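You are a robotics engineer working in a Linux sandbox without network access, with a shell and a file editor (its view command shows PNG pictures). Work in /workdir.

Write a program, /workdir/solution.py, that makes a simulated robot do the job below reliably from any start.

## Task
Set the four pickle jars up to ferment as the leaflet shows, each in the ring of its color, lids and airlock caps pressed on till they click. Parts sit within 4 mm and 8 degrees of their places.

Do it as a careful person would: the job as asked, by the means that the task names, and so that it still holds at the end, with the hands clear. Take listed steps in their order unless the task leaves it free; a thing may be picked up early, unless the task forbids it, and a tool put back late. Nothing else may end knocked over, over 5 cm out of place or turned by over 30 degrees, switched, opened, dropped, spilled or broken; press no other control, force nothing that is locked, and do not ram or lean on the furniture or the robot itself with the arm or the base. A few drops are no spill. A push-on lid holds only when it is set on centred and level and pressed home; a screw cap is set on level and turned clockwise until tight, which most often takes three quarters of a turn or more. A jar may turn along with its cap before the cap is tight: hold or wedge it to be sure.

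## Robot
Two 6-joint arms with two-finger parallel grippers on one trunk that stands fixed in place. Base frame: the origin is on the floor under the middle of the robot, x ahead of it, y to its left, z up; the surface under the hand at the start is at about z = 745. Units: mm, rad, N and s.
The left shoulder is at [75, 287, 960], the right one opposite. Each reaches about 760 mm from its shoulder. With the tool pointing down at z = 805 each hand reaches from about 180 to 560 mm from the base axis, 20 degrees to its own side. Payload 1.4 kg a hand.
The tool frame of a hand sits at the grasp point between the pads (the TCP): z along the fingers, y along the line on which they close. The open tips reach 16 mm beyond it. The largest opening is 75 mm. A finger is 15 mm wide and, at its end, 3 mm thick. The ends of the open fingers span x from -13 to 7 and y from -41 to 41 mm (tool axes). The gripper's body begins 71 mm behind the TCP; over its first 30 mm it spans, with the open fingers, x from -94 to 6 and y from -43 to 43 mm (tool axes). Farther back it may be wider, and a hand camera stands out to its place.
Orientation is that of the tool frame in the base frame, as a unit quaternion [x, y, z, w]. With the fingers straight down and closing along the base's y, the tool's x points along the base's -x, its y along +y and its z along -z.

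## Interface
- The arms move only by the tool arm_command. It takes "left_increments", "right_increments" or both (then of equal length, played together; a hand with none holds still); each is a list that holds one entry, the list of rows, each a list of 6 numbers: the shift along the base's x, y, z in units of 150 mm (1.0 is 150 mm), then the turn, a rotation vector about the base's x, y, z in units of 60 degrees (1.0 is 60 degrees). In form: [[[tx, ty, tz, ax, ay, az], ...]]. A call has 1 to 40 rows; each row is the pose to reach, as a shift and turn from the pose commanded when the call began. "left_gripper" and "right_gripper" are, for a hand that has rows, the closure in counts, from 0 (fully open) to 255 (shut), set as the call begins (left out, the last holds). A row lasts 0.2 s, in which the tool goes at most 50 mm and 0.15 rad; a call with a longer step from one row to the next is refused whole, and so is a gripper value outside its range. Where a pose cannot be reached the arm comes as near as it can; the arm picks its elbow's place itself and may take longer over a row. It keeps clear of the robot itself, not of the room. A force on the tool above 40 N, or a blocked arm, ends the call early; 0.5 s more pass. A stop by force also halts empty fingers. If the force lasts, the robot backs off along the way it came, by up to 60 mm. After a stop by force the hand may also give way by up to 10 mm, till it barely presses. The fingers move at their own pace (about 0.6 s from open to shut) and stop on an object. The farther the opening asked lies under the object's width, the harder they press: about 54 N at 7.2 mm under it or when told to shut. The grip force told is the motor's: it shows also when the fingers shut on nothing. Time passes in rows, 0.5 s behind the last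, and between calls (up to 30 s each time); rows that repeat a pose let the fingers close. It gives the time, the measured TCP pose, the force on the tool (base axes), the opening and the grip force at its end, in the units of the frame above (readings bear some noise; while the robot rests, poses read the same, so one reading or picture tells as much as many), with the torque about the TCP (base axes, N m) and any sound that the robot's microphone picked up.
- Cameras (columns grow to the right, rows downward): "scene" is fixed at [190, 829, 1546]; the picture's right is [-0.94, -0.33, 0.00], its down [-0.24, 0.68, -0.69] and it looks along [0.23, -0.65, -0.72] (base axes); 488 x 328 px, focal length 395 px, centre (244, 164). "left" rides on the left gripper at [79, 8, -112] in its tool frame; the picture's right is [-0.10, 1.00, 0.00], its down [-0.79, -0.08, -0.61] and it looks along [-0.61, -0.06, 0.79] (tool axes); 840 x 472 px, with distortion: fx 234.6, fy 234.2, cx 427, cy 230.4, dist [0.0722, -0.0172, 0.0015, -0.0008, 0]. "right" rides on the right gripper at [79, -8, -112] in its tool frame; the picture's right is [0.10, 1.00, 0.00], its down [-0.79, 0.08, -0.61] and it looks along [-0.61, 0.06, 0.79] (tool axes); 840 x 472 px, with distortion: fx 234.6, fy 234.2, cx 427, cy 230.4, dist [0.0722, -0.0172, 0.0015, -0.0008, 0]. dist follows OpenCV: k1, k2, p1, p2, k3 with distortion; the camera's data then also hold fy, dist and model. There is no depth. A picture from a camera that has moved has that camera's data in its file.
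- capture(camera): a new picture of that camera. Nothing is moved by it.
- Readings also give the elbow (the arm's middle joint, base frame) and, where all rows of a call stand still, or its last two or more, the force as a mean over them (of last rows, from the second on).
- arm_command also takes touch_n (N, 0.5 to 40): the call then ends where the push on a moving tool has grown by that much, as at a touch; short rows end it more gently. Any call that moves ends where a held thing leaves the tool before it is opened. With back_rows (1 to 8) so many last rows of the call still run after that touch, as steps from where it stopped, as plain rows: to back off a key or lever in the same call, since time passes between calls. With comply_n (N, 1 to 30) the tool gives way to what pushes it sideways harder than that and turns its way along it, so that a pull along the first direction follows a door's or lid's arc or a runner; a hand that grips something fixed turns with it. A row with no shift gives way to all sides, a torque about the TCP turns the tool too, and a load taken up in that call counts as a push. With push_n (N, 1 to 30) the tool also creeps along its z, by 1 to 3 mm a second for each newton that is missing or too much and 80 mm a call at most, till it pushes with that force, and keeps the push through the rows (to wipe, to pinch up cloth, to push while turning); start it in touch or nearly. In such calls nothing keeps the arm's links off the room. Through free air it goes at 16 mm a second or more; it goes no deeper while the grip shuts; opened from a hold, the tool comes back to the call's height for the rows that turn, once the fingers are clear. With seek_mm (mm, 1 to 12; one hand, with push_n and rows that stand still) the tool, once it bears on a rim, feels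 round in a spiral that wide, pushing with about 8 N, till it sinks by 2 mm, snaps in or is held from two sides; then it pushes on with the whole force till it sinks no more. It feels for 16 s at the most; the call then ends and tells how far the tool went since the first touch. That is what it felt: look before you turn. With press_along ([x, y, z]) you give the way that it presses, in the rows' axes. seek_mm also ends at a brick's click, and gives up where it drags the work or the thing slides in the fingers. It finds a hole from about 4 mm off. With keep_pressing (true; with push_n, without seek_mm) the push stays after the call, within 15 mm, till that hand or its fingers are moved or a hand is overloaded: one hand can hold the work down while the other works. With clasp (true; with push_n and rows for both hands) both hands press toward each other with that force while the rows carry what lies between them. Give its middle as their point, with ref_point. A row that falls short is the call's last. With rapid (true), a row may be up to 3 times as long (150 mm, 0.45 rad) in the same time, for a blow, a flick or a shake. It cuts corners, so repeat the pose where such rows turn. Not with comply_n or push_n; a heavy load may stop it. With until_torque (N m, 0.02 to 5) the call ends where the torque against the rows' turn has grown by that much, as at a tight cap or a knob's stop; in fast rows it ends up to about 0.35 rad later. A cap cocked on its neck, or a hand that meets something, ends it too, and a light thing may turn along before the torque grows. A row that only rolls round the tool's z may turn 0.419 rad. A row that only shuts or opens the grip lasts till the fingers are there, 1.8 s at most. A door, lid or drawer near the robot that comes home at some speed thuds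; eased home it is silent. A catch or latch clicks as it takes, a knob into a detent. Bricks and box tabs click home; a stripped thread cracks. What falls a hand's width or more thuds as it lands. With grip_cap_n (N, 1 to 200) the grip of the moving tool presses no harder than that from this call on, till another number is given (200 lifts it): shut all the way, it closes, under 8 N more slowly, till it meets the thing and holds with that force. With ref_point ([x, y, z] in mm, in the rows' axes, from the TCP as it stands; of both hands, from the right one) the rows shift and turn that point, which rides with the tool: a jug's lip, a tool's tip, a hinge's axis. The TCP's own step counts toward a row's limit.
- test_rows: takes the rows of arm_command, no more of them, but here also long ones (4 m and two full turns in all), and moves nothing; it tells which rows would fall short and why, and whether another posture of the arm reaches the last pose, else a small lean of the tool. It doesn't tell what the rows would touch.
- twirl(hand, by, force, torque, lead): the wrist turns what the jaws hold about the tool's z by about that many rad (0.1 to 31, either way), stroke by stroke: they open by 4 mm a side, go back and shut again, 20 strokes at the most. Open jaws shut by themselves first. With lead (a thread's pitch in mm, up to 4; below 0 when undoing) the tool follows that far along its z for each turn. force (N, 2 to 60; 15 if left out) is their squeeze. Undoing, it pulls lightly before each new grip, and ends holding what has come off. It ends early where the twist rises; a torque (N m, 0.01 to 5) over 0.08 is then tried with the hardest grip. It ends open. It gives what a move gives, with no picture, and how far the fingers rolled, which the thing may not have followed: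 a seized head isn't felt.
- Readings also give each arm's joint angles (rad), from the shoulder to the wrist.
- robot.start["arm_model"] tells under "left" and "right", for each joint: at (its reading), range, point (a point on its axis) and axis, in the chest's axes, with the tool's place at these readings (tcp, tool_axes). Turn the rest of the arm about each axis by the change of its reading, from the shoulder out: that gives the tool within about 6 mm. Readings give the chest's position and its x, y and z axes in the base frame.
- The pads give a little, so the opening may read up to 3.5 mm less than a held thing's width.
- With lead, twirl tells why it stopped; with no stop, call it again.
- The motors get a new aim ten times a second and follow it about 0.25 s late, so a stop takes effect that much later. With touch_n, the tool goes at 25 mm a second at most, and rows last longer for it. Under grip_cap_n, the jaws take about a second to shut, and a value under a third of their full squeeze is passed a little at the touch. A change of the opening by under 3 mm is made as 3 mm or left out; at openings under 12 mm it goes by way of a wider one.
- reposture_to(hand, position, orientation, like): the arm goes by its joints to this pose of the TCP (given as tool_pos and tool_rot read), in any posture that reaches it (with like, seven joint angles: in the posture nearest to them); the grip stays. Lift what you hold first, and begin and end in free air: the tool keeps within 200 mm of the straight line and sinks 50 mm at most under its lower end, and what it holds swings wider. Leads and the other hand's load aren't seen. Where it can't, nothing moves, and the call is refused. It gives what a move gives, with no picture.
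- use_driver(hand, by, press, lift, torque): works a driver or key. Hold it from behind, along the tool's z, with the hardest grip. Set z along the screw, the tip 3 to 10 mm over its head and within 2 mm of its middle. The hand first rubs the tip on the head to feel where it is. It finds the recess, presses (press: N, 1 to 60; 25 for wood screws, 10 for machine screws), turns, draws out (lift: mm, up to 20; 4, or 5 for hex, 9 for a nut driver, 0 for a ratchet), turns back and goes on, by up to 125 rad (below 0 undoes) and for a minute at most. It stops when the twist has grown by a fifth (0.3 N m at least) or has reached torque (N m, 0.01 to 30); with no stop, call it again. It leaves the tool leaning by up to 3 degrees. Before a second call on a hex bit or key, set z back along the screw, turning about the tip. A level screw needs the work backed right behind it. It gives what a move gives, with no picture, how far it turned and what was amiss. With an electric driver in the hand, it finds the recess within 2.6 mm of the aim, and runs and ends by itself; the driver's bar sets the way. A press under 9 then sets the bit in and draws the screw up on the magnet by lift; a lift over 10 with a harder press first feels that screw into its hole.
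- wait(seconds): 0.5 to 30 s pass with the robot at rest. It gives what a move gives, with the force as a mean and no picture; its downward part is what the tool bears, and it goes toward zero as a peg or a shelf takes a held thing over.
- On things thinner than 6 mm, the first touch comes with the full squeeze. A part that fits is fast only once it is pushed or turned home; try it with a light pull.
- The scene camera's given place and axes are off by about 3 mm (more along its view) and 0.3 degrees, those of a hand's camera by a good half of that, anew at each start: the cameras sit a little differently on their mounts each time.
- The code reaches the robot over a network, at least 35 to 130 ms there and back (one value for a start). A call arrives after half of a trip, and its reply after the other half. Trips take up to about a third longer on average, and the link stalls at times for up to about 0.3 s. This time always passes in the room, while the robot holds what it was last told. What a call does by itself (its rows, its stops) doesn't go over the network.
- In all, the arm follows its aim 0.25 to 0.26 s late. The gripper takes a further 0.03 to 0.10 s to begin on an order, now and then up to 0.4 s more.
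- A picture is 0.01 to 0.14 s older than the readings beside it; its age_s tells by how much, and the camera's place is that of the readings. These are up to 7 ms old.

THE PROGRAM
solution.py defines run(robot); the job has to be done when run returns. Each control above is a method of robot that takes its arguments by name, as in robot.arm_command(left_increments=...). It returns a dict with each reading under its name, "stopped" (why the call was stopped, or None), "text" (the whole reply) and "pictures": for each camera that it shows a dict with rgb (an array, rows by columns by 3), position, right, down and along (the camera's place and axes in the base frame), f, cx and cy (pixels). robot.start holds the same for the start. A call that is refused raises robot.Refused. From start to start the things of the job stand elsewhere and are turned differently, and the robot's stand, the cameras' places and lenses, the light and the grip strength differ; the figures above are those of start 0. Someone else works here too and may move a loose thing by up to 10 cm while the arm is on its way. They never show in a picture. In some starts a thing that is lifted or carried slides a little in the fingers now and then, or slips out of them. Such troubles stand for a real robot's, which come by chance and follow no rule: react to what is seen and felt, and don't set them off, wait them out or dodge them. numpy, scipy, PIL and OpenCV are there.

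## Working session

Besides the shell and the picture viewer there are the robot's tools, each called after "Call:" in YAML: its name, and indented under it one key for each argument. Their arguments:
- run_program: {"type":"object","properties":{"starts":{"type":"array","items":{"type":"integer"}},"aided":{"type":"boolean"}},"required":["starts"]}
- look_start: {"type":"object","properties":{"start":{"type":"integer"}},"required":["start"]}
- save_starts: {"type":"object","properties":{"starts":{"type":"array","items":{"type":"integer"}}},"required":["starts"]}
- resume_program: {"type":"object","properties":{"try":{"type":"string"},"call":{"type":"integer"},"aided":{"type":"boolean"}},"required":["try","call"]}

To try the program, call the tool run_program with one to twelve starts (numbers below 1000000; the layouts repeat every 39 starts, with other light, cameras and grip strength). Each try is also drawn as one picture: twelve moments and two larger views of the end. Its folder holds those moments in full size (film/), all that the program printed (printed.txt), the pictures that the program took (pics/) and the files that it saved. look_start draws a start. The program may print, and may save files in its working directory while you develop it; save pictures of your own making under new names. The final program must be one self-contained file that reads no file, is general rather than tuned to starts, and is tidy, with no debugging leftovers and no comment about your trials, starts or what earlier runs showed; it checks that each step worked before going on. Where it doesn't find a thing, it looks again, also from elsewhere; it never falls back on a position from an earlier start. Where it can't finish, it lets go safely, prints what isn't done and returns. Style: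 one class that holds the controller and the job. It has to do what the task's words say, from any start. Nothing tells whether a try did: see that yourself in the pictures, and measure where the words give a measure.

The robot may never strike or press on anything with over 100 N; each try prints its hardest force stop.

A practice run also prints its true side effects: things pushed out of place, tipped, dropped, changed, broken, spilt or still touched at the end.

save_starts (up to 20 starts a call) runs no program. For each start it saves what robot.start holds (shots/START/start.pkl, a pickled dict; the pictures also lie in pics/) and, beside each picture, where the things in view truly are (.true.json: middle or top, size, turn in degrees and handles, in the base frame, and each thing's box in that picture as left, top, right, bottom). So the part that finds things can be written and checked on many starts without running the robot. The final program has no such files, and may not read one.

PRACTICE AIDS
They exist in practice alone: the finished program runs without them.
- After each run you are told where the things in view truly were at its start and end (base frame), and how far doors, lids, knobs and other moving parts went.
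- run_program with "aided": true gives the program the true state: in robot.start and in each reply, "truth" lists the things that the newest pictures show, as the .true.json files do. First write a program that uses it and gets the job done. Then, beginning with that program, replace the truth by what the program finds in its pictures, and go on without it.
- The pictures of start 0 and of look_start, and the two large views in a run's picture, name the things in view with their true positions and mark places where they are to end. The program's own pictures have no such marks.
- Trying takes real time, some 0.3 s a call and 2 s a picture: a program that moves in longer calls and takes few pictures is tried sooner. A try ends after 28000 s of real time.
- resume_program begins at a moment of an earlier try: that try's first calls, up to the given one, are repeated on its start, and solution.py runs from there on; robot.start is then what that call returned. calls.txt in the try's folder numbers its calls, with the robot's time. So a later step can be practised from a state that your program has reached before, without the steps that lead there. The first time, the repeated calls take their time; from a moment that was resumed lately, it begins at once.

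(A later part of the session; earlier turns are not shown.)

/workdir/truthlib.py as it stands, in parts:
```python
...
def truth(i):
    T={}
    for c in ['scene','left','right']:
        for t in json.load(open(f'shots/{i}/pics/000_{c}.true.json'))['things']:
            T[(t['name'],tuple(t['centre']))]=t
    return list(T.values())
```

View /workdir/v/a.png

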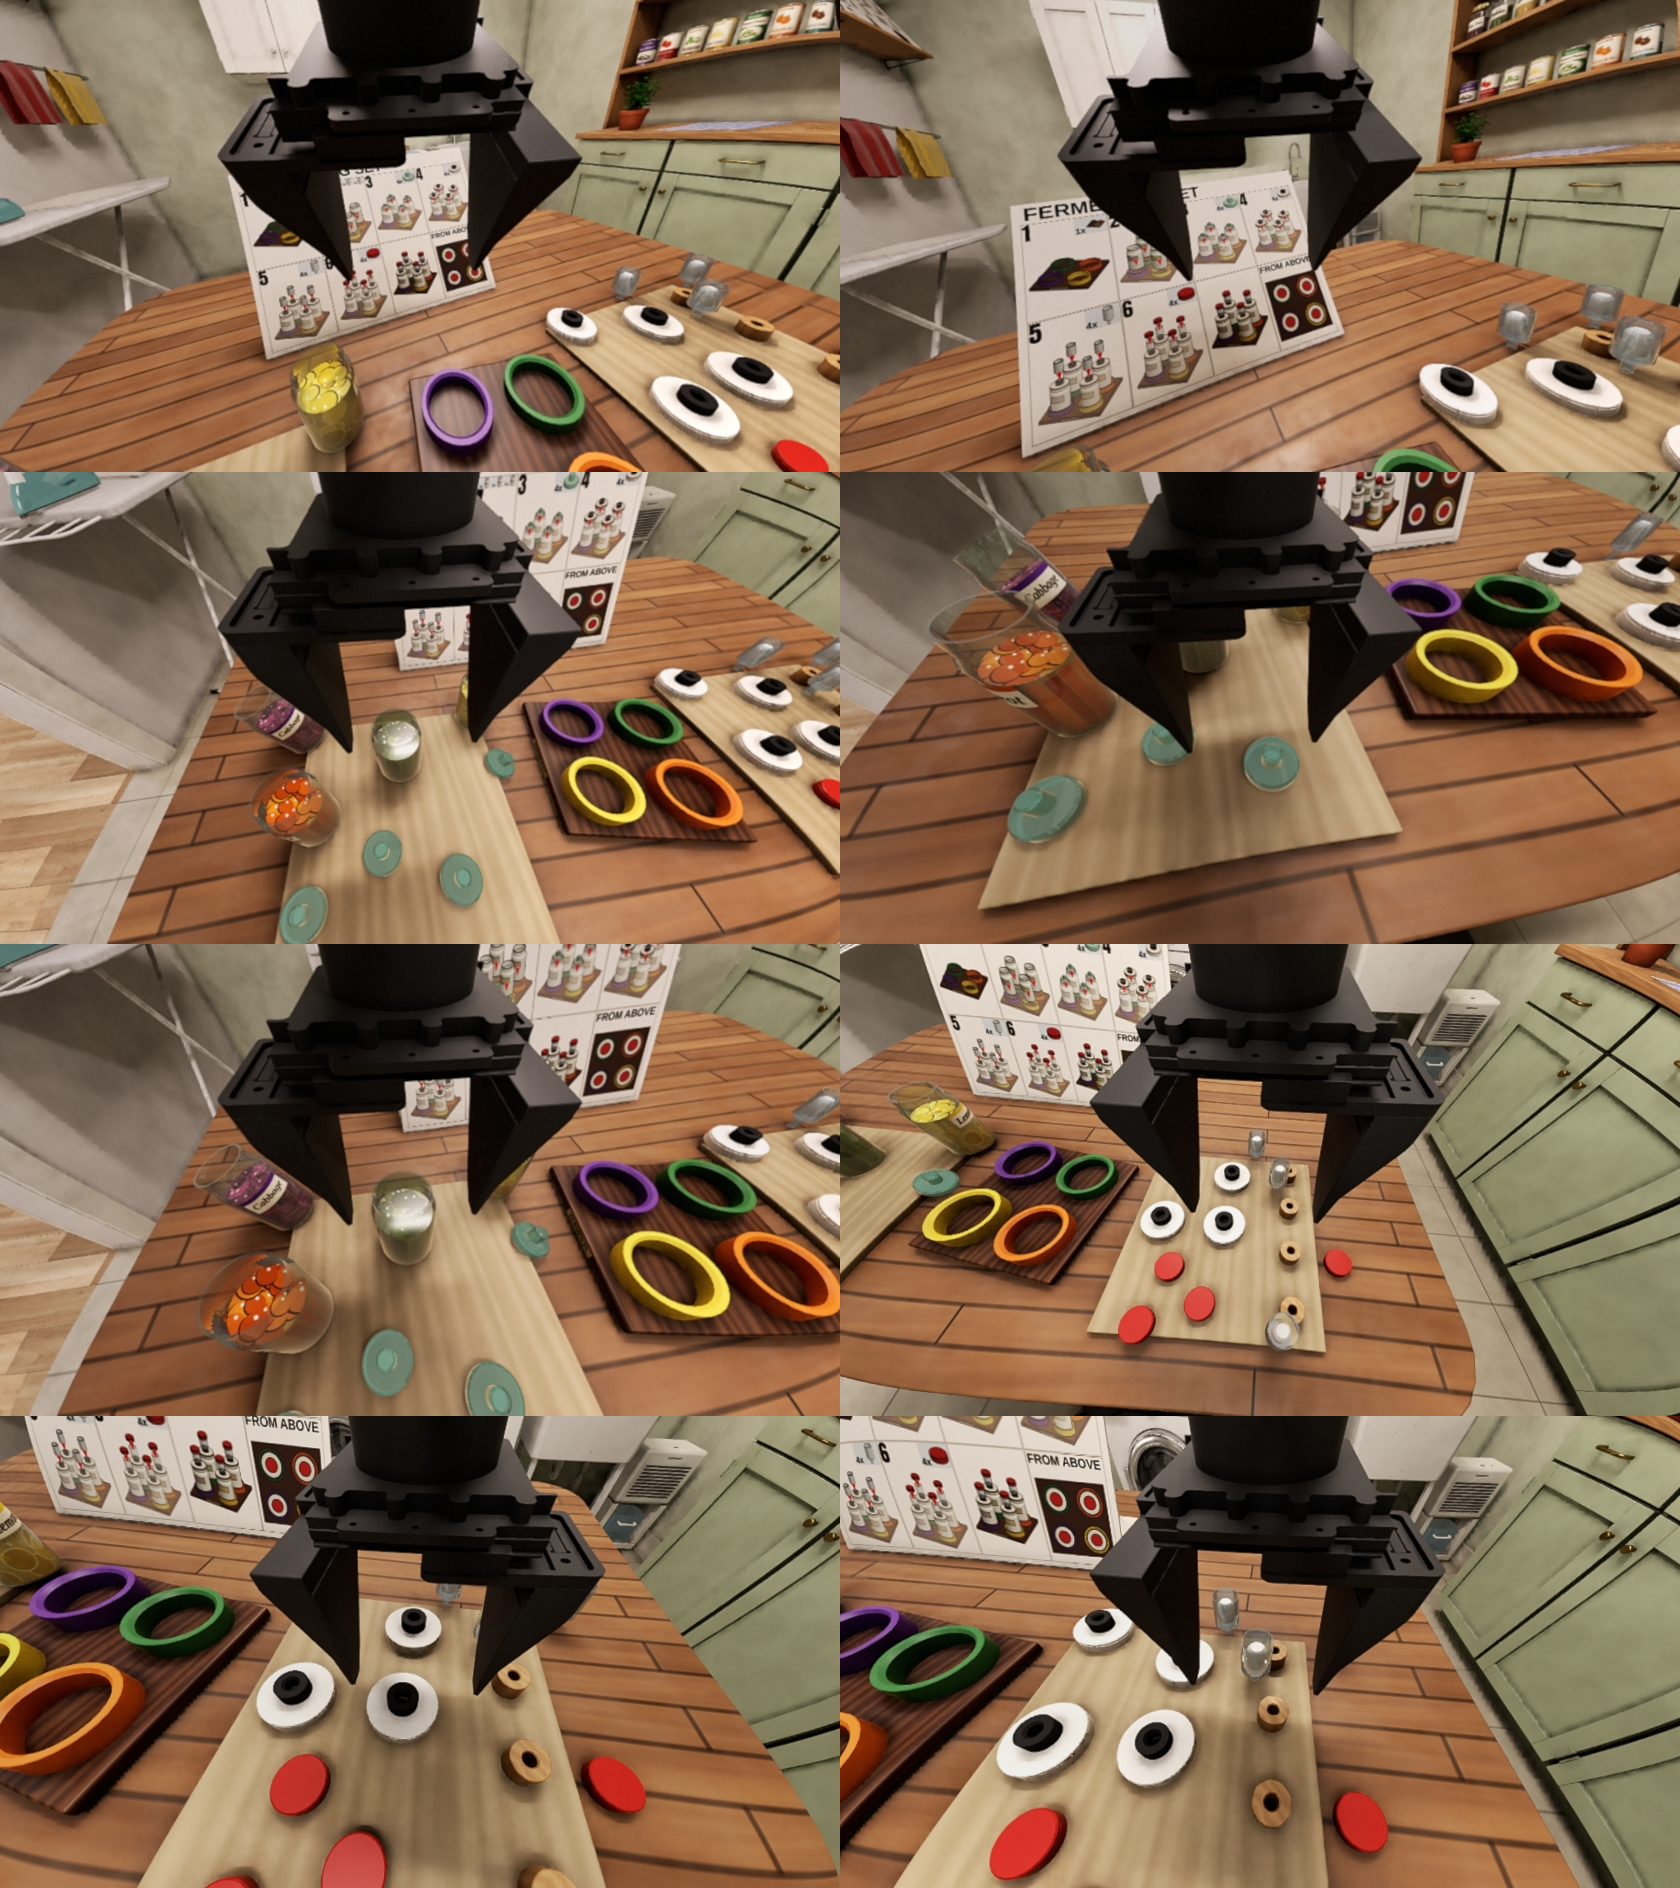

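```bash
cd /workdir; python3 -c "
import cv2,numpy as np
P='runs/004_start0/pics/'
r=lambda n: cv2.rotate(cv2.imread(P+n+'.png'),cv2.ROTATE_180)
z=lambda im,x,y,w,h,s: cv2.resize(im[y:y+h,x:x+w],None,fx=s,fy=s,interpolation=cv2.INTER_CUBIC)
a=z(r('007_left'),160,160,360,300,4)
b=z(r('019_right'),0,0,360,150,4)
cv2.imwrite('v/a.png',np.vstack([a,b]))
"
```

```text
(no output)
```

View /workdir/v/a.png

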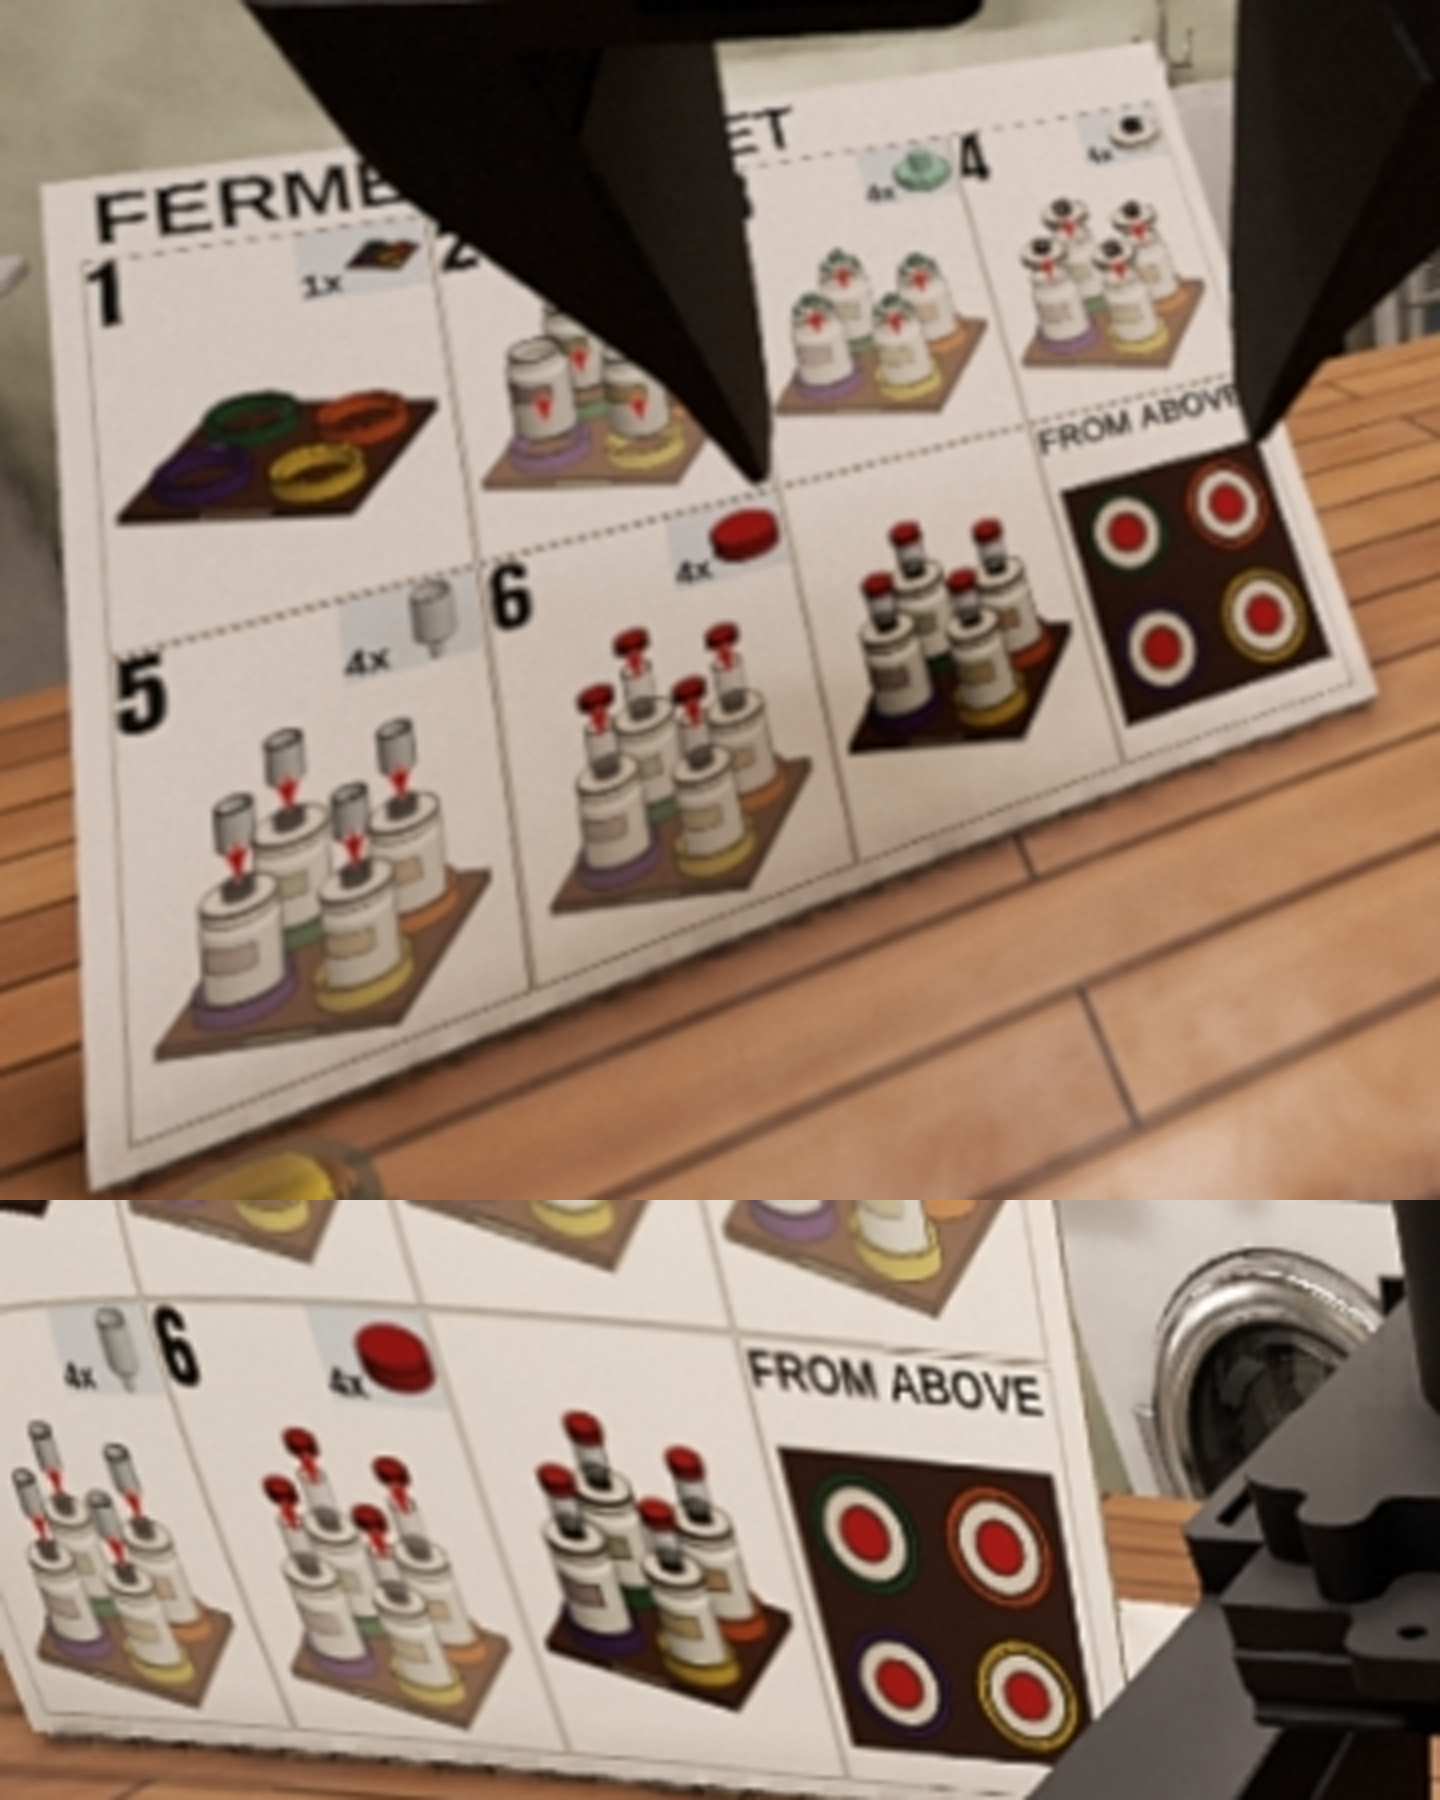

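```bash
cd /workdir; cat > kin0.py <<'E'
import numpy as np,pickle
from scipy.spatial.transform import Rotation as Rot
def fk(m,q):
    R=np.eye(3);t=np.zeros(3)
    for i in range(7):
        a=np.array(m['axis'][i],float)
        if not a.any(): continue
        a/=np.linalg.norm(a);p=np.array(m['point'][i])
        Ri=Rot.from_rotvec(a*(q[i]-m['at'][i])).as_matrix()
        t=t+R@(p-Ri@p);R=R@Ri
    return R@np.array(m['tcp'])+t+[0,0,960],R@np.array(m['tool_axes']).T
if __name__=='__main__':
    np.set_printoptions(precision=3,suppress=True,linewidth=200)
    s=pickle.load(open('shots/0/start.pkl','rb'))
    log=pickle.load(open('runs/004_start0/log.pkl','rb'))
    for r in log:
        if 'left_tool_pos' in r:
            o=[]
            for h in ('left','right'):
                p,R=fk(s['arm_model'][h],r[h+'_joint angles'])
                o+=[p-r[h+'_tool_pos'],np.degrees((Rot.from_matrix(R)*Rot.from_quat(r[h+'_tool_rot']).inv()).as_rotvec())]
            print(*o)
    for i in (0,5,17):
      s=pickle.load(open(f'shots/{i}/start.pkl','rb'))
      for h in ('left','right'):
        m=s['arm_model'][h]
        q=[0,0,0,np.pi/2,0,np.pi/2,0]
        print(i,h,s['chest position'])
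        R=np.eye(3);t=np.zeros(3)
        for j in range(7):
            a=np.array(m['axis'][j],float)
            if not a.any(): continue
            a/=np.linalg.norm(a);p=np.array(m['point'][j])
            print('  ',j,R@p+t,R@a,m['range'][j])
            Ri=Rot.from_rotvec(a*(q[j]-m['at'][j])).as_matrix()
            t=t+R@(p-Ri@p);R=R@Ri
        print('  ',fk(m,q)[0],fk(m,q)[1].ravel())
    for i in range(0,39,3):
        s=pickle.load(open(f'shots/{i}/start.pkl','rb'))
        o=[]
        for h in ('left','right'):
            c=s['pictures'][h];R=Rot.from_quat(s[h+'_tool_rot']).as_matrix()
            o+=[R.T@(c['position']-s[h+'_tool_pos']),R.T@c['along'],c['f'],c['cx'],c['cy']]
        print(*o,c['dist'],c['rgb'].shape,s['pictures']['scene']['f'],s['pictures']['scene']['rgb'].shape)
E
python3 kin0.py
```

```text
[-0.389 -0.112  0.213] [ 0.022  0.09  -0.065] [-0.103 -0.12   0.207] [-0.012 -0.017 -0.004]
[ 0.144 -0.071  0.395] [ 0.011 -0.063 -0.034] [-0.065 -0.19  -0.103] [-0.005 -0.013 -0.061]
[-0.13   0.134 -0.644] [ 0.094  0.079 -0.006] [-0.165 -0.19  -0.203] [-0.004  0.102 -0.061]
[0.148 0.435 0.429] [ 0.096 -0.106  0.001] [-0.054 -0.159  0.107] [ 0.003 -0.013 -0.061]
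[ 0.19   0.052 -0.163] [ 0.046 -0.026 -0.076] [-0.154 -0.359 -0.093] [ 0.003  0.102 -0.062]
[-0.101 -0.088 -0.203] [ 0.072  0.03  -0.061] [-0.254 -0.359 -0.093] [ 0.003  0.102 -0.062]
[-0.279  0.177 -0.398] [0.024 0.081 0.002] [-0.099 -0.343  0.012] [ 0.007  0.045 -0.062]
[0.245 0.036 0.181] [ 0.065 -0.036 -0.003] [-0.039 -0.249 -0.358] [0.055 0.076 0.054]
[-0.094 -0.084  0.122] [ 0.06   0.021 -0.003] [-0.517 -0.405 -0.375] [ 0.007  0.138 -0.068]
[0.212 0.24  0.54 ] [ 0.07  -0.093  0.054] [-0.01  -0.394 -0.083] [-0.142  0.093 -0.064]
[0.056 0.135 0.08 ] [ 0.065 -0.036  0.054] [0.188 0.095 0.317] [ 0.044 -0.051  0.052]
[-0.144 -0.265 -0.02 ] [ 0.065 -0.035 -0.06 ] [-0.072  0.469  0.19 ] [ 0.043 -0.089  0.146]
0 left [-0.1, 0.0, 960.1]
   0 [ 60.  300.  -40.9] [ 0.  0. -1.] [-2.58309, 3.01942]
   1 [ 80.025 300.006   0.   ] [0. 1. 0.] [-1.53589, 2.05949]
   3 [ 80.003 299.947 264.016] [0. 1. 0.] [0.03491, 3.05433]
   4 [325.002 299.911 323.95 ] [0. 1. 0.] [-1.53589, 1.53589]
   5 [398.977 299.959 363.436] [ 0. -0.  1.] [0.03491, 3.10669]
   6 [434.304 300.006 323.92 ] [-1.  0.  0.] [-2.05949, 2.05949]
   [ 565.223  299.973 1239.946] [-0.  0.  1.  0.  1. -0. -1.  0. -0.]
0 right [-0.1, 0.0, 960.1]
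   0 [  60.  -300.   -40.9] [0. 0. 1.] [-2.58309, 3.01942]
   1 [  80.019 -299.934    0.   ] [0. 1. 0.] [-1.53589, 2.05949]
   3 [  80.021 -299.951  263.99 ] [0. 1. 0.] [0.03491, 3.05433]
   4 [ 325.06 -299.98  323.97] [ 0.  1. -0.] [-1.53589, 1.53589]
   5 [ 399.018 -300.014  363.39 ] [ 0. -0. -1.] [0.03491, 3.10669]
   6 [ 434.36  -300.034  323.978] [ 1. -0.  0.] [-2.05949, 2.05949]
   [ 565.32  -300.07  1239.958] [ 0.  0.  1.  0.  1. -0. -1.  0.  0.]
5 left [-0.1, 0.2, 960.1]
   0 [ 60.  300.  -40.9] [ 0.  0. -1.] [-2.58309, 3.01942]
   1 [ 79.998 299.956   0.   ] [0. 1. 0.] [-1.53589, 2.05949]
   3 [ 80.021 299.912 263.955] [ 0.  1. -0.] [0.03491, 3.05433]
   4 [324.949 299.957 324.021] [0. 1. 0.] [-1.53589, 1.53589]
   5 [399.004 300.004 363.581] [-0.  0.  1.] [0.03491, 3.10669]
   6 [434.255 299.94  324.042] [-1.  0. -0.] [-2.05949, 2.05949]
   [ 565.233  299.979 1240.035] [-0.  0.  1. -0.  1. -0. -1. -0.  0.]
5 right [-0.1, 0.2, 960.1]
   0 [  60.  -300.   -40.9] [0. 0. 1.] [-2.58309, 3.01942]
   1 [  79.96  -299.948    0.   ] [-0.  1.  0.] [-1.53589, 2.05949]
   3 [  79.984 -299.954  263.969] [-0.  1.  0.] [0.03491, 3.05433]
   4 [ 324.951 -299.956  323.978] [-0.  1.  0.] [-1.53589, 1.53589]
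   5 [ 398.949 -299.975  363.533] [ 0.  0. -1.] [0.03491, 3.10669]
   6 [ 434.254 -299.95   324.037] [1. 0. 0.] [-2.05949, 2.05949]
   [ 565.2   -299.976 1240.064] [ 0. -0.  1.  0.  1.  0. -1.  0.  0.]
17 left [-0.0, 0.0, 959.8]
   0 [ 60.  300.  -40.9] [ 0.  0. -1.] [-2.58309, 3.01942]
   1 [ 79.972 300.029  -0.   ] [0. 1. 0.] [-1.53589, 2.05949]
   3 [ 79.988 299.931 264.046] [0. 1. 0.] [0.03491, 3.05433]
   4 [325.004 299.955 324.065] [0. 1. 0.] [-1.53589, 1.53589]
   5 [399.02  299.996 363.546] [-0. -0.  1.] [0.03491, 3.10669]
   6 [434.328 299.976 324.021] [-1.  0. -0.] [-2.05949, 2.05949]
   [ 565.326  299.958 1240.087] [ 0.  0.  1. -0.  1. -0. -1. -0.  0.]
17 right [-0.0, 0.0, 959.8]
   0 [  60.  -300.   -40.9] [0. 0. 1.] [-2.58309, 3.01942]
   1 [  80.026 -300.008    0.   ] [0. 1. 0.] [-1.53589, 2.05949]
   3 [  80.025 -300.014  263.996] [0. 1. 0.] [0.03491, 3.05433]
   4 [ 325.057 -299.969  323.931] [0. 1. 0.] [-1.53589, 1.53589]
   5 [ 398.974 -300.015  363.352] [-0.  0. -1.] [0.03491, 3.10669]
   6 [ 434.259 -300.008  323.875] [ 1. -0. -0.] [-2.05949, 2.05949]
   [ 565.323 -299.992 1239.852] [-0.  0.  1. -0.  1. -0. -1.  0. -0.]
[  78.183    8.021 -111.943] [-0.607 -0.06   0.792] 234.6 427.0 230.4 [  79.397   -8.799 -114.037] [-0.607  0.06   0.792] 234.6 427.0 230.4 [ 0.072 -0.017  0.002 -0.001  0.   ] (472, 840, 3) 394.8 (328, 488, 3)
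[  78.523    7.947 -112.294] [-0.609 -0.06   0.791] 234.6 427.0 230.4 [  79.378   -8.62  -113.765] [-0.611  0.059  0.789] 234.6 427.0 230.4 [ 0.072 -0.017  0.002 -0.001  0.   ] (472, 840, 3) 301.8 (328, 488, 3)
[  79.196    6.934 -111.913] [-0.61 -0.06  0.79] 234.6 427.0 230.4 [  79.074   -6.278 -114.317] [-0.609  0.06   0.791] 234.6 427.0 230.4 [ 0.072 -0.017  0.002 -0.001  0.   ] (472, 840, 3) 450.6 (328, 488, 3)
[  79.313    7.381 -111.982] [-0.608 -0.059  0.791] 234.6 427.0 230.4 [  78.251   -7.07  -113.605] [-0.608  0.06   0.792] 234.6 427.0 230.4 [ 0.072 -0.017  0.002 -0.001  0.   ] (472, 840, 3) 275.9 (328, 488, 3)
[  78.069    7.741 -111.863] [-0.609 -0.058  0.791] 234.6 427.0 230.4 [  80.232   -8.315 -114.372] [-0.609  0.06   0.791] 234.6 427.0 230.4 [ 0.072 -0.017  0.002 -0.001  0.   ] (472, 840, 3) 386.2 (328, 488, 3)
[  78.23     7.144 -112.196] [-0.609 -0.056  0.791] 234.6 427.0 230.4 [  80.072   -7.87  -113.626] [-0.61   0.062  0.79 ] 234.6 427.0 230.4 [ 0.072 -0.017  0.002 -0.001  0.   ] (472, 840, 3) 450.6 (328, 488, 3)
[  79.601    8.214 -111.604] [-0.609 -0.06   0.791] 234.6 427.0 230.4 [  77.708   -7.923 -113.955] [-0.609  0.059  0.791] 234.6 427.0 230.4 [ 0.072 -0.017  0.002 -0.001  0.   ] (472, 840, 3) 397.4 (328, 488, 3)
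[  78.467    8.22  -111.846] [-0.61  -0.058  0.79 ] 234.6 427.0 230.4 [  79.457   -8.855 -113.84 ] [-0.61   0.062  0.79 ] 234.6 427.0 230.4 [ 0.072 -0.017  0.002 -0.001  0.   ] (472, 840, 3) 397.7 (328, 488, 3)
[  78.322    7.664 -111.984] [-0.608 -0.058  0.792] 234.6 427.0 230.4 [  79.92    -7.417 -113.691] [-0.608  0.061  0.792] 234.6 427.0 230.4 [ 0.072 -0.017  0.002 -0.001  0.   ] (472, 840, 3) 365.9 (328, 488, 3)
[  79.908    7.913 -111.954] [-0.61  -0.062  0.79 ] 234.6 427.0 230.4 [  77.666   -7.447 -114.16 ] [-0.609  0.058  0.791] 234.6 427.0 230.4 [ 0.072 -0.017  0.002 -0.001  0.   ] (472, 840, 3) 287.5 (328, 488, 3)
[  79.783    8.19  -111.84 ] [-0.61  -0.061  0.79 ] 234.6 427.0 230.4 [  77.904   -8.249 -114.296] [-0.61   0.059  0.791] 234.6 427.0 230.4 [ 0.072 -0.017  0.002 -0.001  0.   ] (472, 840, 3) 450.6 (328, 488, 3)
[  79.85     8.299 -112.061] [-0.609 -0.058  0.791] 234.6 427.0 230.4 [  77.683   -8.012 -114.121] [-0.608  0.062  0.791] 234.6 427.0 230.4 [ 0.072 -0.017  0.002 -0.001  0.   ] (472, 840, 3) 450.6 (328, 488, 3)
[  78.724    6.801 -112.182] [-0.607 -0.06   0.793] 234.6 427.0 230.4 [  79.83    -6.712 -114.165] [-0.608  0.059  0.791] 234.6 427.0 230.4 [ 0.072 -0.017  0.002 -0.001  0.   ] (472, 840, 3) 296.0 (328, 488, 3)
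```

```bash
cd /workdir
python3 -c "
import pickle,cv2,numpy as np
for h in ('left','right'):
    S=[pickle.load(open(f'shots/{i}/start.pkl','rb'))['pictures'][h]['rgb'].astype(np.float32) for i in range(39)]
    m=np.mean(S,0)
    cv2.imwrite(f'v/mean_{h}.png',m[...,::-1])
    out=[]
    for s in S[:12]:
        out.append(np.hstack([s[185:235,335:385],s[185:235,465:515]]))
    cv2.imwrite(f'v/tips_{h}.png',cv2.resize(np.vstack([np.hstack(out[:4]),np.hstack(out[4:8]),np.hstack(out[8:])])[...,::-1],None,fx=4,fy=4,interpolation=cv2.INTER_NEAREST))
a=np.hstack([cv2.imread(f'v/mean_{h}.png') for h in ('left','right')])
b=cv2.imread('v/tips_left.png')
cv2.imwrite('v/a.png',np.vstack([a[:,:1600],b]))
"
```

```text
[ WARN:0@0.518] global loadsave.cpp:1063 imwrite_ Unsupported depth image for selected encoder is fallbacked to CV_8U.
```

View /workdir/v/a.png

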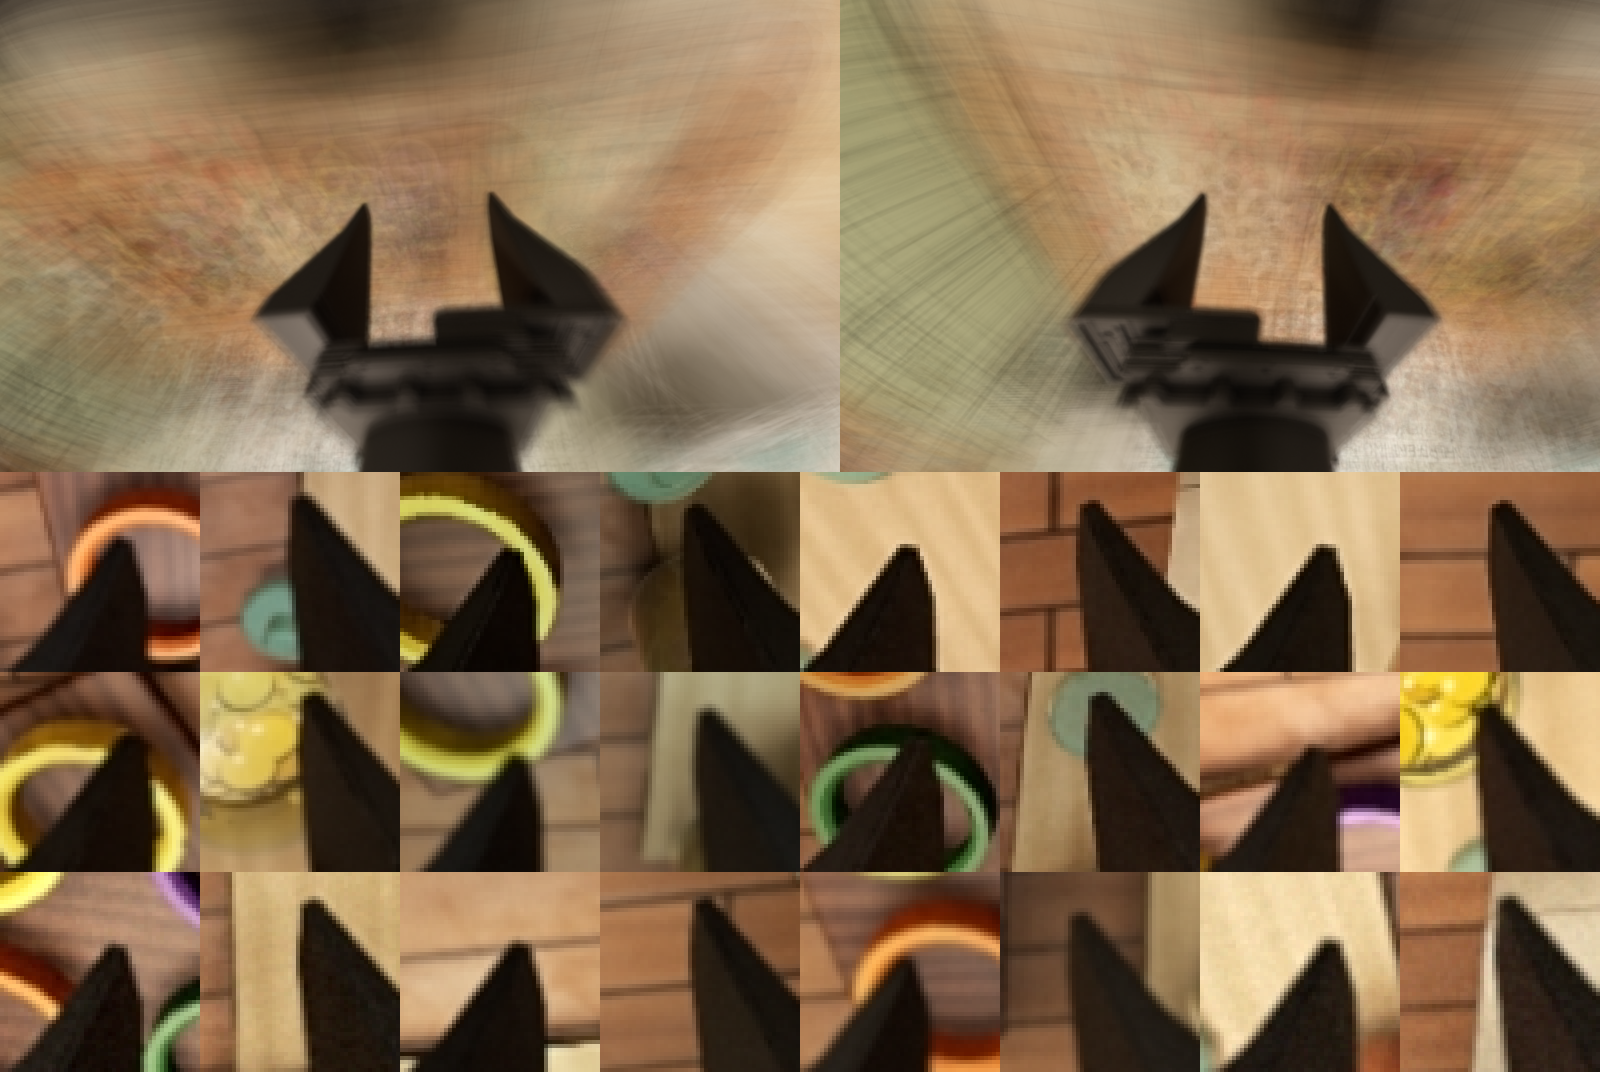

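```bash
cd /workdir; cat > kin.py <<'E'
import numpy as np
from scipy.spatial.transform import Rotation as Rot
LO=np.array([-2.583,-1.536,0.035,-1.536,0.035,-2.059]);HI=np.array([3.019,2.059,3.054,1.536,3.107,2.059])
def rx(a): c,s=np.cos(a),np.sin(a); return np.array([[1,0,0],[0,c,-s],[0,s,c]])
def ry(a): c,s=np.cos(a),np.sin(a); return np.array([[c,0,s],[0,1,0],[-s,0,c]])
def rz(a): c,s=np.cos(a),np.sin(a); return np.array([[c,-s,0],[s,c,0],[0,0,1]])
TOOL=ry(np.pi/2)
def fk(sg,q,pts=False):
    # sg=+1 left, -1 right
    R=rz(-sg*q[0]); S=np.array([60,300*sg,960.])+R@[20,0,0]
    R=R@ry(q[1]); E=S+R@[0,0,264]
    R=R@ry(q[2]-np.pi/2); P=E+R@[245,0,60]
    R=R@ry(q[3]); W=P+R@[74,0,0]
    R=R@rz(sg*(q[4]-np.pi/2))@rx(-sg*q[5])@TOOL
    p=W+R@[44,0,166.3]
    return (p,R,S,E,P,W) if pts else (p,R)
FL=np.hypot(245,60);FA=np.arctan2(60,245)
def ik(sg,p,R):
    W=p-R@[44,0,166.3]-[60,300*sg,960]
    az=np.arctan2(W[1],W[0]); A=rz(-az)@R@TOOL.T
    z=A[:,0]; yaw=np.arcsin(np.clip(z[1],-1,1)); pit=np.arctan2(-z[2],z[0])
    if pit<-np.pi/2: pit+=2*np.pi
    B=(ry(pit)@rz(yaw)).T@A; roll=np.arctan2(B[2,1],B[1,1])
    r=np.hypot(W[0],W[1])-20-74*np.cos(pit); h=W[2]+74*np.sin(pit)
    d2=r*r+h*h; c=(d2-264**2-FL**2)/(2*264*FL)
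    if abs(c)>1: return None
    e=np.arccos(c)
    q1=np.arctan2(r,h)-np.arctan2(FL*np.sin(e),264+FL*c); q2=e+FA
    return np.array([-sg*az,q1,q2,pit-q1-q2+np.pi/2,sg*yaw+np.pi/2,-sg*roll])
def ok(q,m=0.05): return q is not None and (q>LO+m).all() and (q<HI-m).all() and q[2]>0.45
D=np.diag([-1.,1,-1])
def ori(yaw,pitch): return rz(np.radians(yaw))@ry(-np.radians(pitch))@D
if __name__=='__main__':
    import pickle
    np.set_printoptions(precision=3,suppress=True,linewidth=200)
    log=pickle.load(open('runs/004_start0/log.pkl','rb'))
    for r in log[::6]:
        for h,sg in (('left',1),('right',-1)):
            q=np.delete(r[h+'_joint angles'],2);p,R=fk(sg,q)
            print(p-r[h+'_tool_pos'],(Rot.from_matrix(R)*Rot.from_quat(r[h+'_tool_rot']).inv()).as_rotvec(),ik(sg,p,R)-q)
    for z in (762,800,840,880,930,980):
        o=[]
        for pit in (-15,0,10,20,30,45,60,75,90):
            rs=[r for r in range(80,900,5) if ok(ik(1,np.array([60+r,300,z]),ori(0,pit)))]
            o.append(f'{pit}:{rs[0]}-{rs[-1]}' if rs else f'{pit}:-')
        print(z,*o)
    from truthlib import truth
    for i in range(39):
        T=truth(i); c=T[0]; 
        d=lambda t,sg: int(np.hypot(t['centre'][0]-60,t['centre'][1]-300*sg))
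        ring=[np.array(c['centre'])+rz(np.radians(c['yaw']))@[a*48,b*48,0] for a in (1,-1) for b in (1,-1)]
        f=lambda n,sg: sorted(d(t,sg) for t in T if t['name'].endswith(n))
        print(i,'ringL',sorted(d({'centre':r},1) for r in ring),'ringR',sorted(d({'centre':r},-1) for r in ring),'jar',f('jar',1),'w',f('weight',1)[::3],'lid',f('lid',-1),'air',f('airlock',-1)[::3])
E
python3 kin.py
```

```text
[-0.4   -0.129  0.182] [ 0.     0.002 -0.001] [ 0. -0.  0.  0.  0.  0.]
[-0.143 -0.069  0.208] [-0. -0.  0.] [ 0.  0. -0.  0.  0.  0.]
[0.158 0.453 0.391] [ 0.002 -0.002  0.   ] [ 0. -0.  0.  0.  0.  0.]
[-0.094 -0.108  0.108] [ 0.    -0.    -0.001] [-0. -0.  0.  0.  0. -0.]Traceback (most recent call last):
  File "/workdir/kin.py", line 39, in <module>
    q=np.delete(r[h+'_joint angles'],2);p,R=fk(sg,q)
                ~^^^^^^^^^^^^^^^^^^^
KeyError: 'left_joint angles'
```

```bash
cd /workdir; sed -i 's/for r in log\[::6\]:/for r in log[:7:2]:/' kin.py; python3 kin.py
```

```text
[-0.4   -0.129  0.182] [ 0.     0.002 -0.001] [ 0. -0.  0.  0.  0.  0.]
[-0.143 -0.069  0.208] [-0. -0.  0.] [ 0.  0. -0.  0.  0.  0.]
[ 0.184 -0.069  0.364] [ 0.    -0.001 -0.   ] [ 0. -0.  0. -0.  0.  0.]
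[-0.105 -0.139 -0.102] [-0.    -0.    -0.001] [-0. -0.  0.  0.  0.  0.]
[-0.076  0.137 -0.673] [ 0.002  0.001 -0.   ] [-0. -0.  0. -0.  0. -0.]
[-0.205 -0.139 -0.202] [-0.     0.002 -0.001] [-0. -0.  0.  0.  0.  0.]
[0.158 0.453 0.391] [ 0.002 -0.002  0.   ] [ 0. -0.  0.  0.  0.  0.]
[-0.094 -0.108  0.108] [ 0.    -0.    -0.001] [-0. -0.  0.  0.  0. -0.]
762 -15:80-425 0:80-485 10:105-525 20:150-570 30:195-610 45:260-670 60:320-715 75:470-745 90:595-750
800 -15:80-415 0:80-480 10:80-520 20:120-565 30:170-610 45:250-670 60:305-715 75:435-750 90:575-760
840 -15:80-395 0:80-475 10:80-515 20:80-555 30:80-600 45:215-665 60:300-715 75:375-750 90:550-765
880 -15:80-370 0:80-455 10:80-500 20:80-545 30:80-590 45:130-655 60:265-710 75:340-750 90:510-770
930 -15:80-315 0:80-425 10:80-480 20:80-525 30:80-570 45:100-640 60:175-700 75:305-745 90:420-770
980 -15:- 0:85-365 10:80-445 20:80-500 30:80-550 45:90-620 60:145-685 75:210-735 90:335-765
0 ringL [398, 441, 489, 525] ringR [443, 507, 522, 578] jar [391, 421, 491, 524] w [276, 409] lid [453, 513] air [231, 513]
1 ringL [417, 487, 493, 553] ringR [382, 445, 463, 516] jar [360, 411, 458, 479] w [240, 391] lid [451, 492] air [335, 524]
2 ringL [486, 551, 565, 622] ringR [432, 484, 518, 563] jar [424, 429, 518, 528] w [288, 408] lid [497, 502] air [343, 598]
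3 ringL [379, 443, 460, 514] ringR [380, 451, 454, 516] jar [368, 413, 473, 504] w [305, 558] lid [501, 527] air [353, 561]
4 ringL [511, 554, 601, 638] ringR [397, 407, 493, 501] jar [346, 404, 519, 520] w [270, 430] lid [533, 543] air [310, 587]
5 ringL [352, 391, 444, 476] ringR [336, 384, 426, 465] jar [331, 414, 453, 462] w [209, 308] lid [400, 412] air [245, 460]
6 ringL [336, 393, 422, 469] ringR [424, 488, 503, 559] jar [407, 464, 469, 508] w [245, 369] lid [488, 526] air [214, 512]
7 ringL [509, 579, 583, 645] ringR [490, 528, 582, 614] jar [357, 488, 575, 577] w [388, 485] lid [544, 554] air [466, 585]
8 ringL [355, 397, 446, 481] ringR [415, 466, 502, 546] jar [310, 407, 423, 481] w [186, 306] lid [427, 446] air [213, 487]
9 ringL [456, 508, 543, 587] ringR [478, 541, 557, 612] jar [495, 572, 578, 603] w [359, 462] lid [541, 574] air [364, 640]
10 ringL [343, 403, 427, 477] ringR [429, 499, 504, 565] jar [370, 422, 462, 543] w [260, 373] lid [481, 502] air [216, 381]
11 ringL [496, 567, 570, 632] ringR [407, 454, 496, 535] jar [369, 428, 542, 556] w [292, 580] lid [508, 549] air [310, 608]
12 ringL [405, 476, 479, 540] ringR [397, 455, 482, 530] jar [347, 423, 525, 546] w [320, 435] lid [500, 562] air [308, 547]
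13 ringL [449, 510, 530, 583] ringR [406, 470, 486, 541] jar [390, 477, 485, 491] w [277, 400] lid [500, 507] air [337, 580]
14 ringL [499, 568, 573, 634] ringR [449, 492, 540, 576] jar [447, 556, 570, 621] w [344, 538] lid [579, 609] air [372, 688]
15 ringL [416, 475, 500, 550] ringR [407, 478, 482, 543] jar [412, 509, 509, 530] w [294, 393] lid [517, 526] air [371, 531]
16 ringL [411, 455, 501, 538] ringR [519, 588, 593, 655] jar [306, 437, 508, 538] w [314, 419] lid [552, 578] air [301, 556]
17 ringL [421, 487, 499, 556] ringR [369, 436, 447, 504] jar [321, 430, 453, 477] w [233, 375] lid [451, 488] air [287, 555]
18 ringL [375, 430, 462, 507] ringR [514, 579, 592, 649] jar [319, 462, 529, 546] w [306, 471] lid [511, 564] air [296, 569]
19 ringL [432, 484, 518, 563] ringR [486, 551, 565, 622] jar [426, 512, 554, 563] w [301, 418] lid [503, 590] air [265, 593]
20 ringL [451, 485, 544, 573] ringR [518, 587, 592, 653] jar [377, 525, 587, 650] w [406, 497] lid [642, 660] air [378, 626]
21 ringL [436, 448, 532, 542] ringR [482, 528, 572, 611] jar [468, 501, 502, 583] w [288, 411] lid [545, 546] air [446, 583]
22 ringL [509, 571, 589, 643] ringR [485, 532, 574, 614] jar [448, 546, 599, 612] w [319, 452] lid [606, 613] air [349, 636]
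23 ringL [443, 489, 533, 571] ringR [494, 563, 569, 630] jar [485, 553, 577, 610] w [324, 516] lid [553, 638] air [473, 583]
24 ringL [382, 453, 456, 517] ringR [368, 437, 445, 504] jar [300, 416, 433, 477] w [189, 338] lid [400, 479] air [174, 503]
25 ringL [388, 446, 473, 521] ringR [448, 518, 523, 584] jar [352, 474, 487, 495] w [245, 333] lid [453, 540] air [232, 474]
26 ringL [516, 567, 602, 647] ringR [413, 477, 493, 548] jar [466, 510, 555, 572] w [352, 488] lid [581, 627] air [408, 641]
27 ringL [470, 529, 553, 604] ringR [471, 527, 555, 604] jar [427, 566, 584, 605] w [350, 462] lid [550, 582] air [364, 638]
28 ringL [369, 430, 452, 503] ringR [400, 469, 476, 536] jar [373, 440, 468, 515] w [210, 329] lid [453, 542] air [213, 522]
29 ringL [402, 442, 494, 527] ringR [482, 549, 560, 618] jar [260, 444, 455, 530] w [282, 491] lid [558, 586] air [361, 572]
30 ringL [474, 540, 551, 609] ringR [424, 477, 511, 555] jar [404, 501, 502, 556] w [259, 426] lid [494, 509] air [393, 587]
31 ringL [364, 429, 444, 499] ringR [426, 495, 502, 562] jar [408, 469, 490, 520] w [214, 363] lid [502, 514] air [216, 494]
32 ringL [448, 510, 529, 582] ringR [458, 516, 542, 591] jar [459, 463, 504, 534] w [269, 345] lid [500, 533] air [349, 507]
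33 ringL [566, 627, 646, 700] ringR [517, 556, 609, 642] jar [368, 619, 621, 668] w [402, 514] lid [601, 670] air [407, 688]
34 ringL [481, 547, 558, 616] ringR [531, 556, 625, 647] jar [477, 555, 587, 601] w [356, 465] lid [570, 606] air [352, 554]
35 ringL [432, 484, 518, 563] ringR [486, 551, 565, 622] jar [432, 503, 524, 590] w [317, 435] lid [512, 536] air [324, 570]
36 ringL [449, 509, 532, 583] ringR [452, 512, 534, 586] jar [461, 536, 566, 580] w [303, 454] lid [505, 524] air [301, 576]
37 ringL [473, 537, 552, 607] ringR [335, 382, 425, 463] jar [368, 469, 509, 574] w [279, 397] lid [499, 512] air [253, 459]
38 ringL [527, 577, 614, 658] ringR [434, 496, 515, 568] jar [464, 563, 590, 609] w [344, 452] lid [555, 573] air [360, 635]
```

```bash
cd /workdir; cat > dev.py <<'E'
import numpy as np, pickle, time
from kin import *
SG={'left':1,'right':-1}
def rq(r,h): return np.delete(np.array(r[h+'_joint angles']),2)
class Dev:
    def __init__(s,robot):
        s.robot=robot; s.log=[]; s.last=robot.start
        s.cmd={h:fk(SG[h],rq(robot.start,h)) for h in SG}
        s.qc={h:rq(robot.start,h) for h in SG}
    def rows(s,h,poses,**k):
        p0,R0=s.cmd[h]
        rows=[list((p-p0)/150)+list(Rot.from_matrix(R@R0.T).as_rotvec()/np.radians(60)) for p,R in poses]
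        r=s.robot.arm_command(**{h+'_increments':[rows]},**k)
        s.cmd[h]=poses[-1]; s.qc[h]=ik(SG[h],*poses[-1]); s.last=r
        s.log.append(dict(kind='move',h=h,qc=s.qc[h].copy(),r=r,k=k))
        if r['stopped']: print('STOP',r['stopped'])
        return r
    def joints(s,h,q,hold=0,speed=1,**k):
        q0=s.qc[h]; n=1
        while True:
            P=[fk(SG[h],q0+(q-q0)*t) for t in np.linspace(0,1,n+1)]
            if all(np.linalg.norm(a[0]-b[0])<45*speed and Rot.from_matrix(a[1]@b[1].T).magnitude()<.135*speed for a,b in zip(P,P[1:])): break
            n+=1
        return s.rows(h,P[1:]+[P[-1]]*hold,**k)
    def go(s,h,p,R,**k):
        q=ik(SG[h],np.array(p,float),R); assert ok(q),(p,q)
        return s.joints(h,q,**k)
    def cap(s,h):
        r=s.robot.capture(camera=h)
        s.log.append(dict(kind='cap',h=h,pic=r['pictures'][h],truth=r.get('truth'),r=s.last))
        return r['pictures'][h]
    def save(s): pickle.dump(s.log,open('log.pkl','wb'))
E
cat > solution.py <<'E'
import sys; sys.path.insert(0,'/workdir')
from dev import *
def run(robot):
    d=Dev(robot); rng=np.random.default_rng(1)
    park=lambda h: d.go(h,[200,SG[h]*520,1000],ori(SG[h]*55,10))
    park('right')
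    for h in ('left','right'):
        n=0
        while n<36:
            p=np.array([rng.uniform(230,560),SG[h]*rng.uniform(-100,450),rng.uniform(890,1000) if h=='left' else rng.uniform(850,980)])
            if h=='left' and p[1]>140: p[2]=max(p[2],920)
            az=np.degrees(np.arctan2(p[1]-300*SG[h],p[0]-60))
            R=ori(az+rng.uniform(-40,40),rng.uniform(0,42))
            if not ok(ik(SG[h],p,R),.15): continue
            try: d.go(h,p,R,hold=1)
            except robot.Refused as e: print(e); continue
            d.cap(h); n+=1
        park(h)
    d.save()
E
```

```text
(no output)
```

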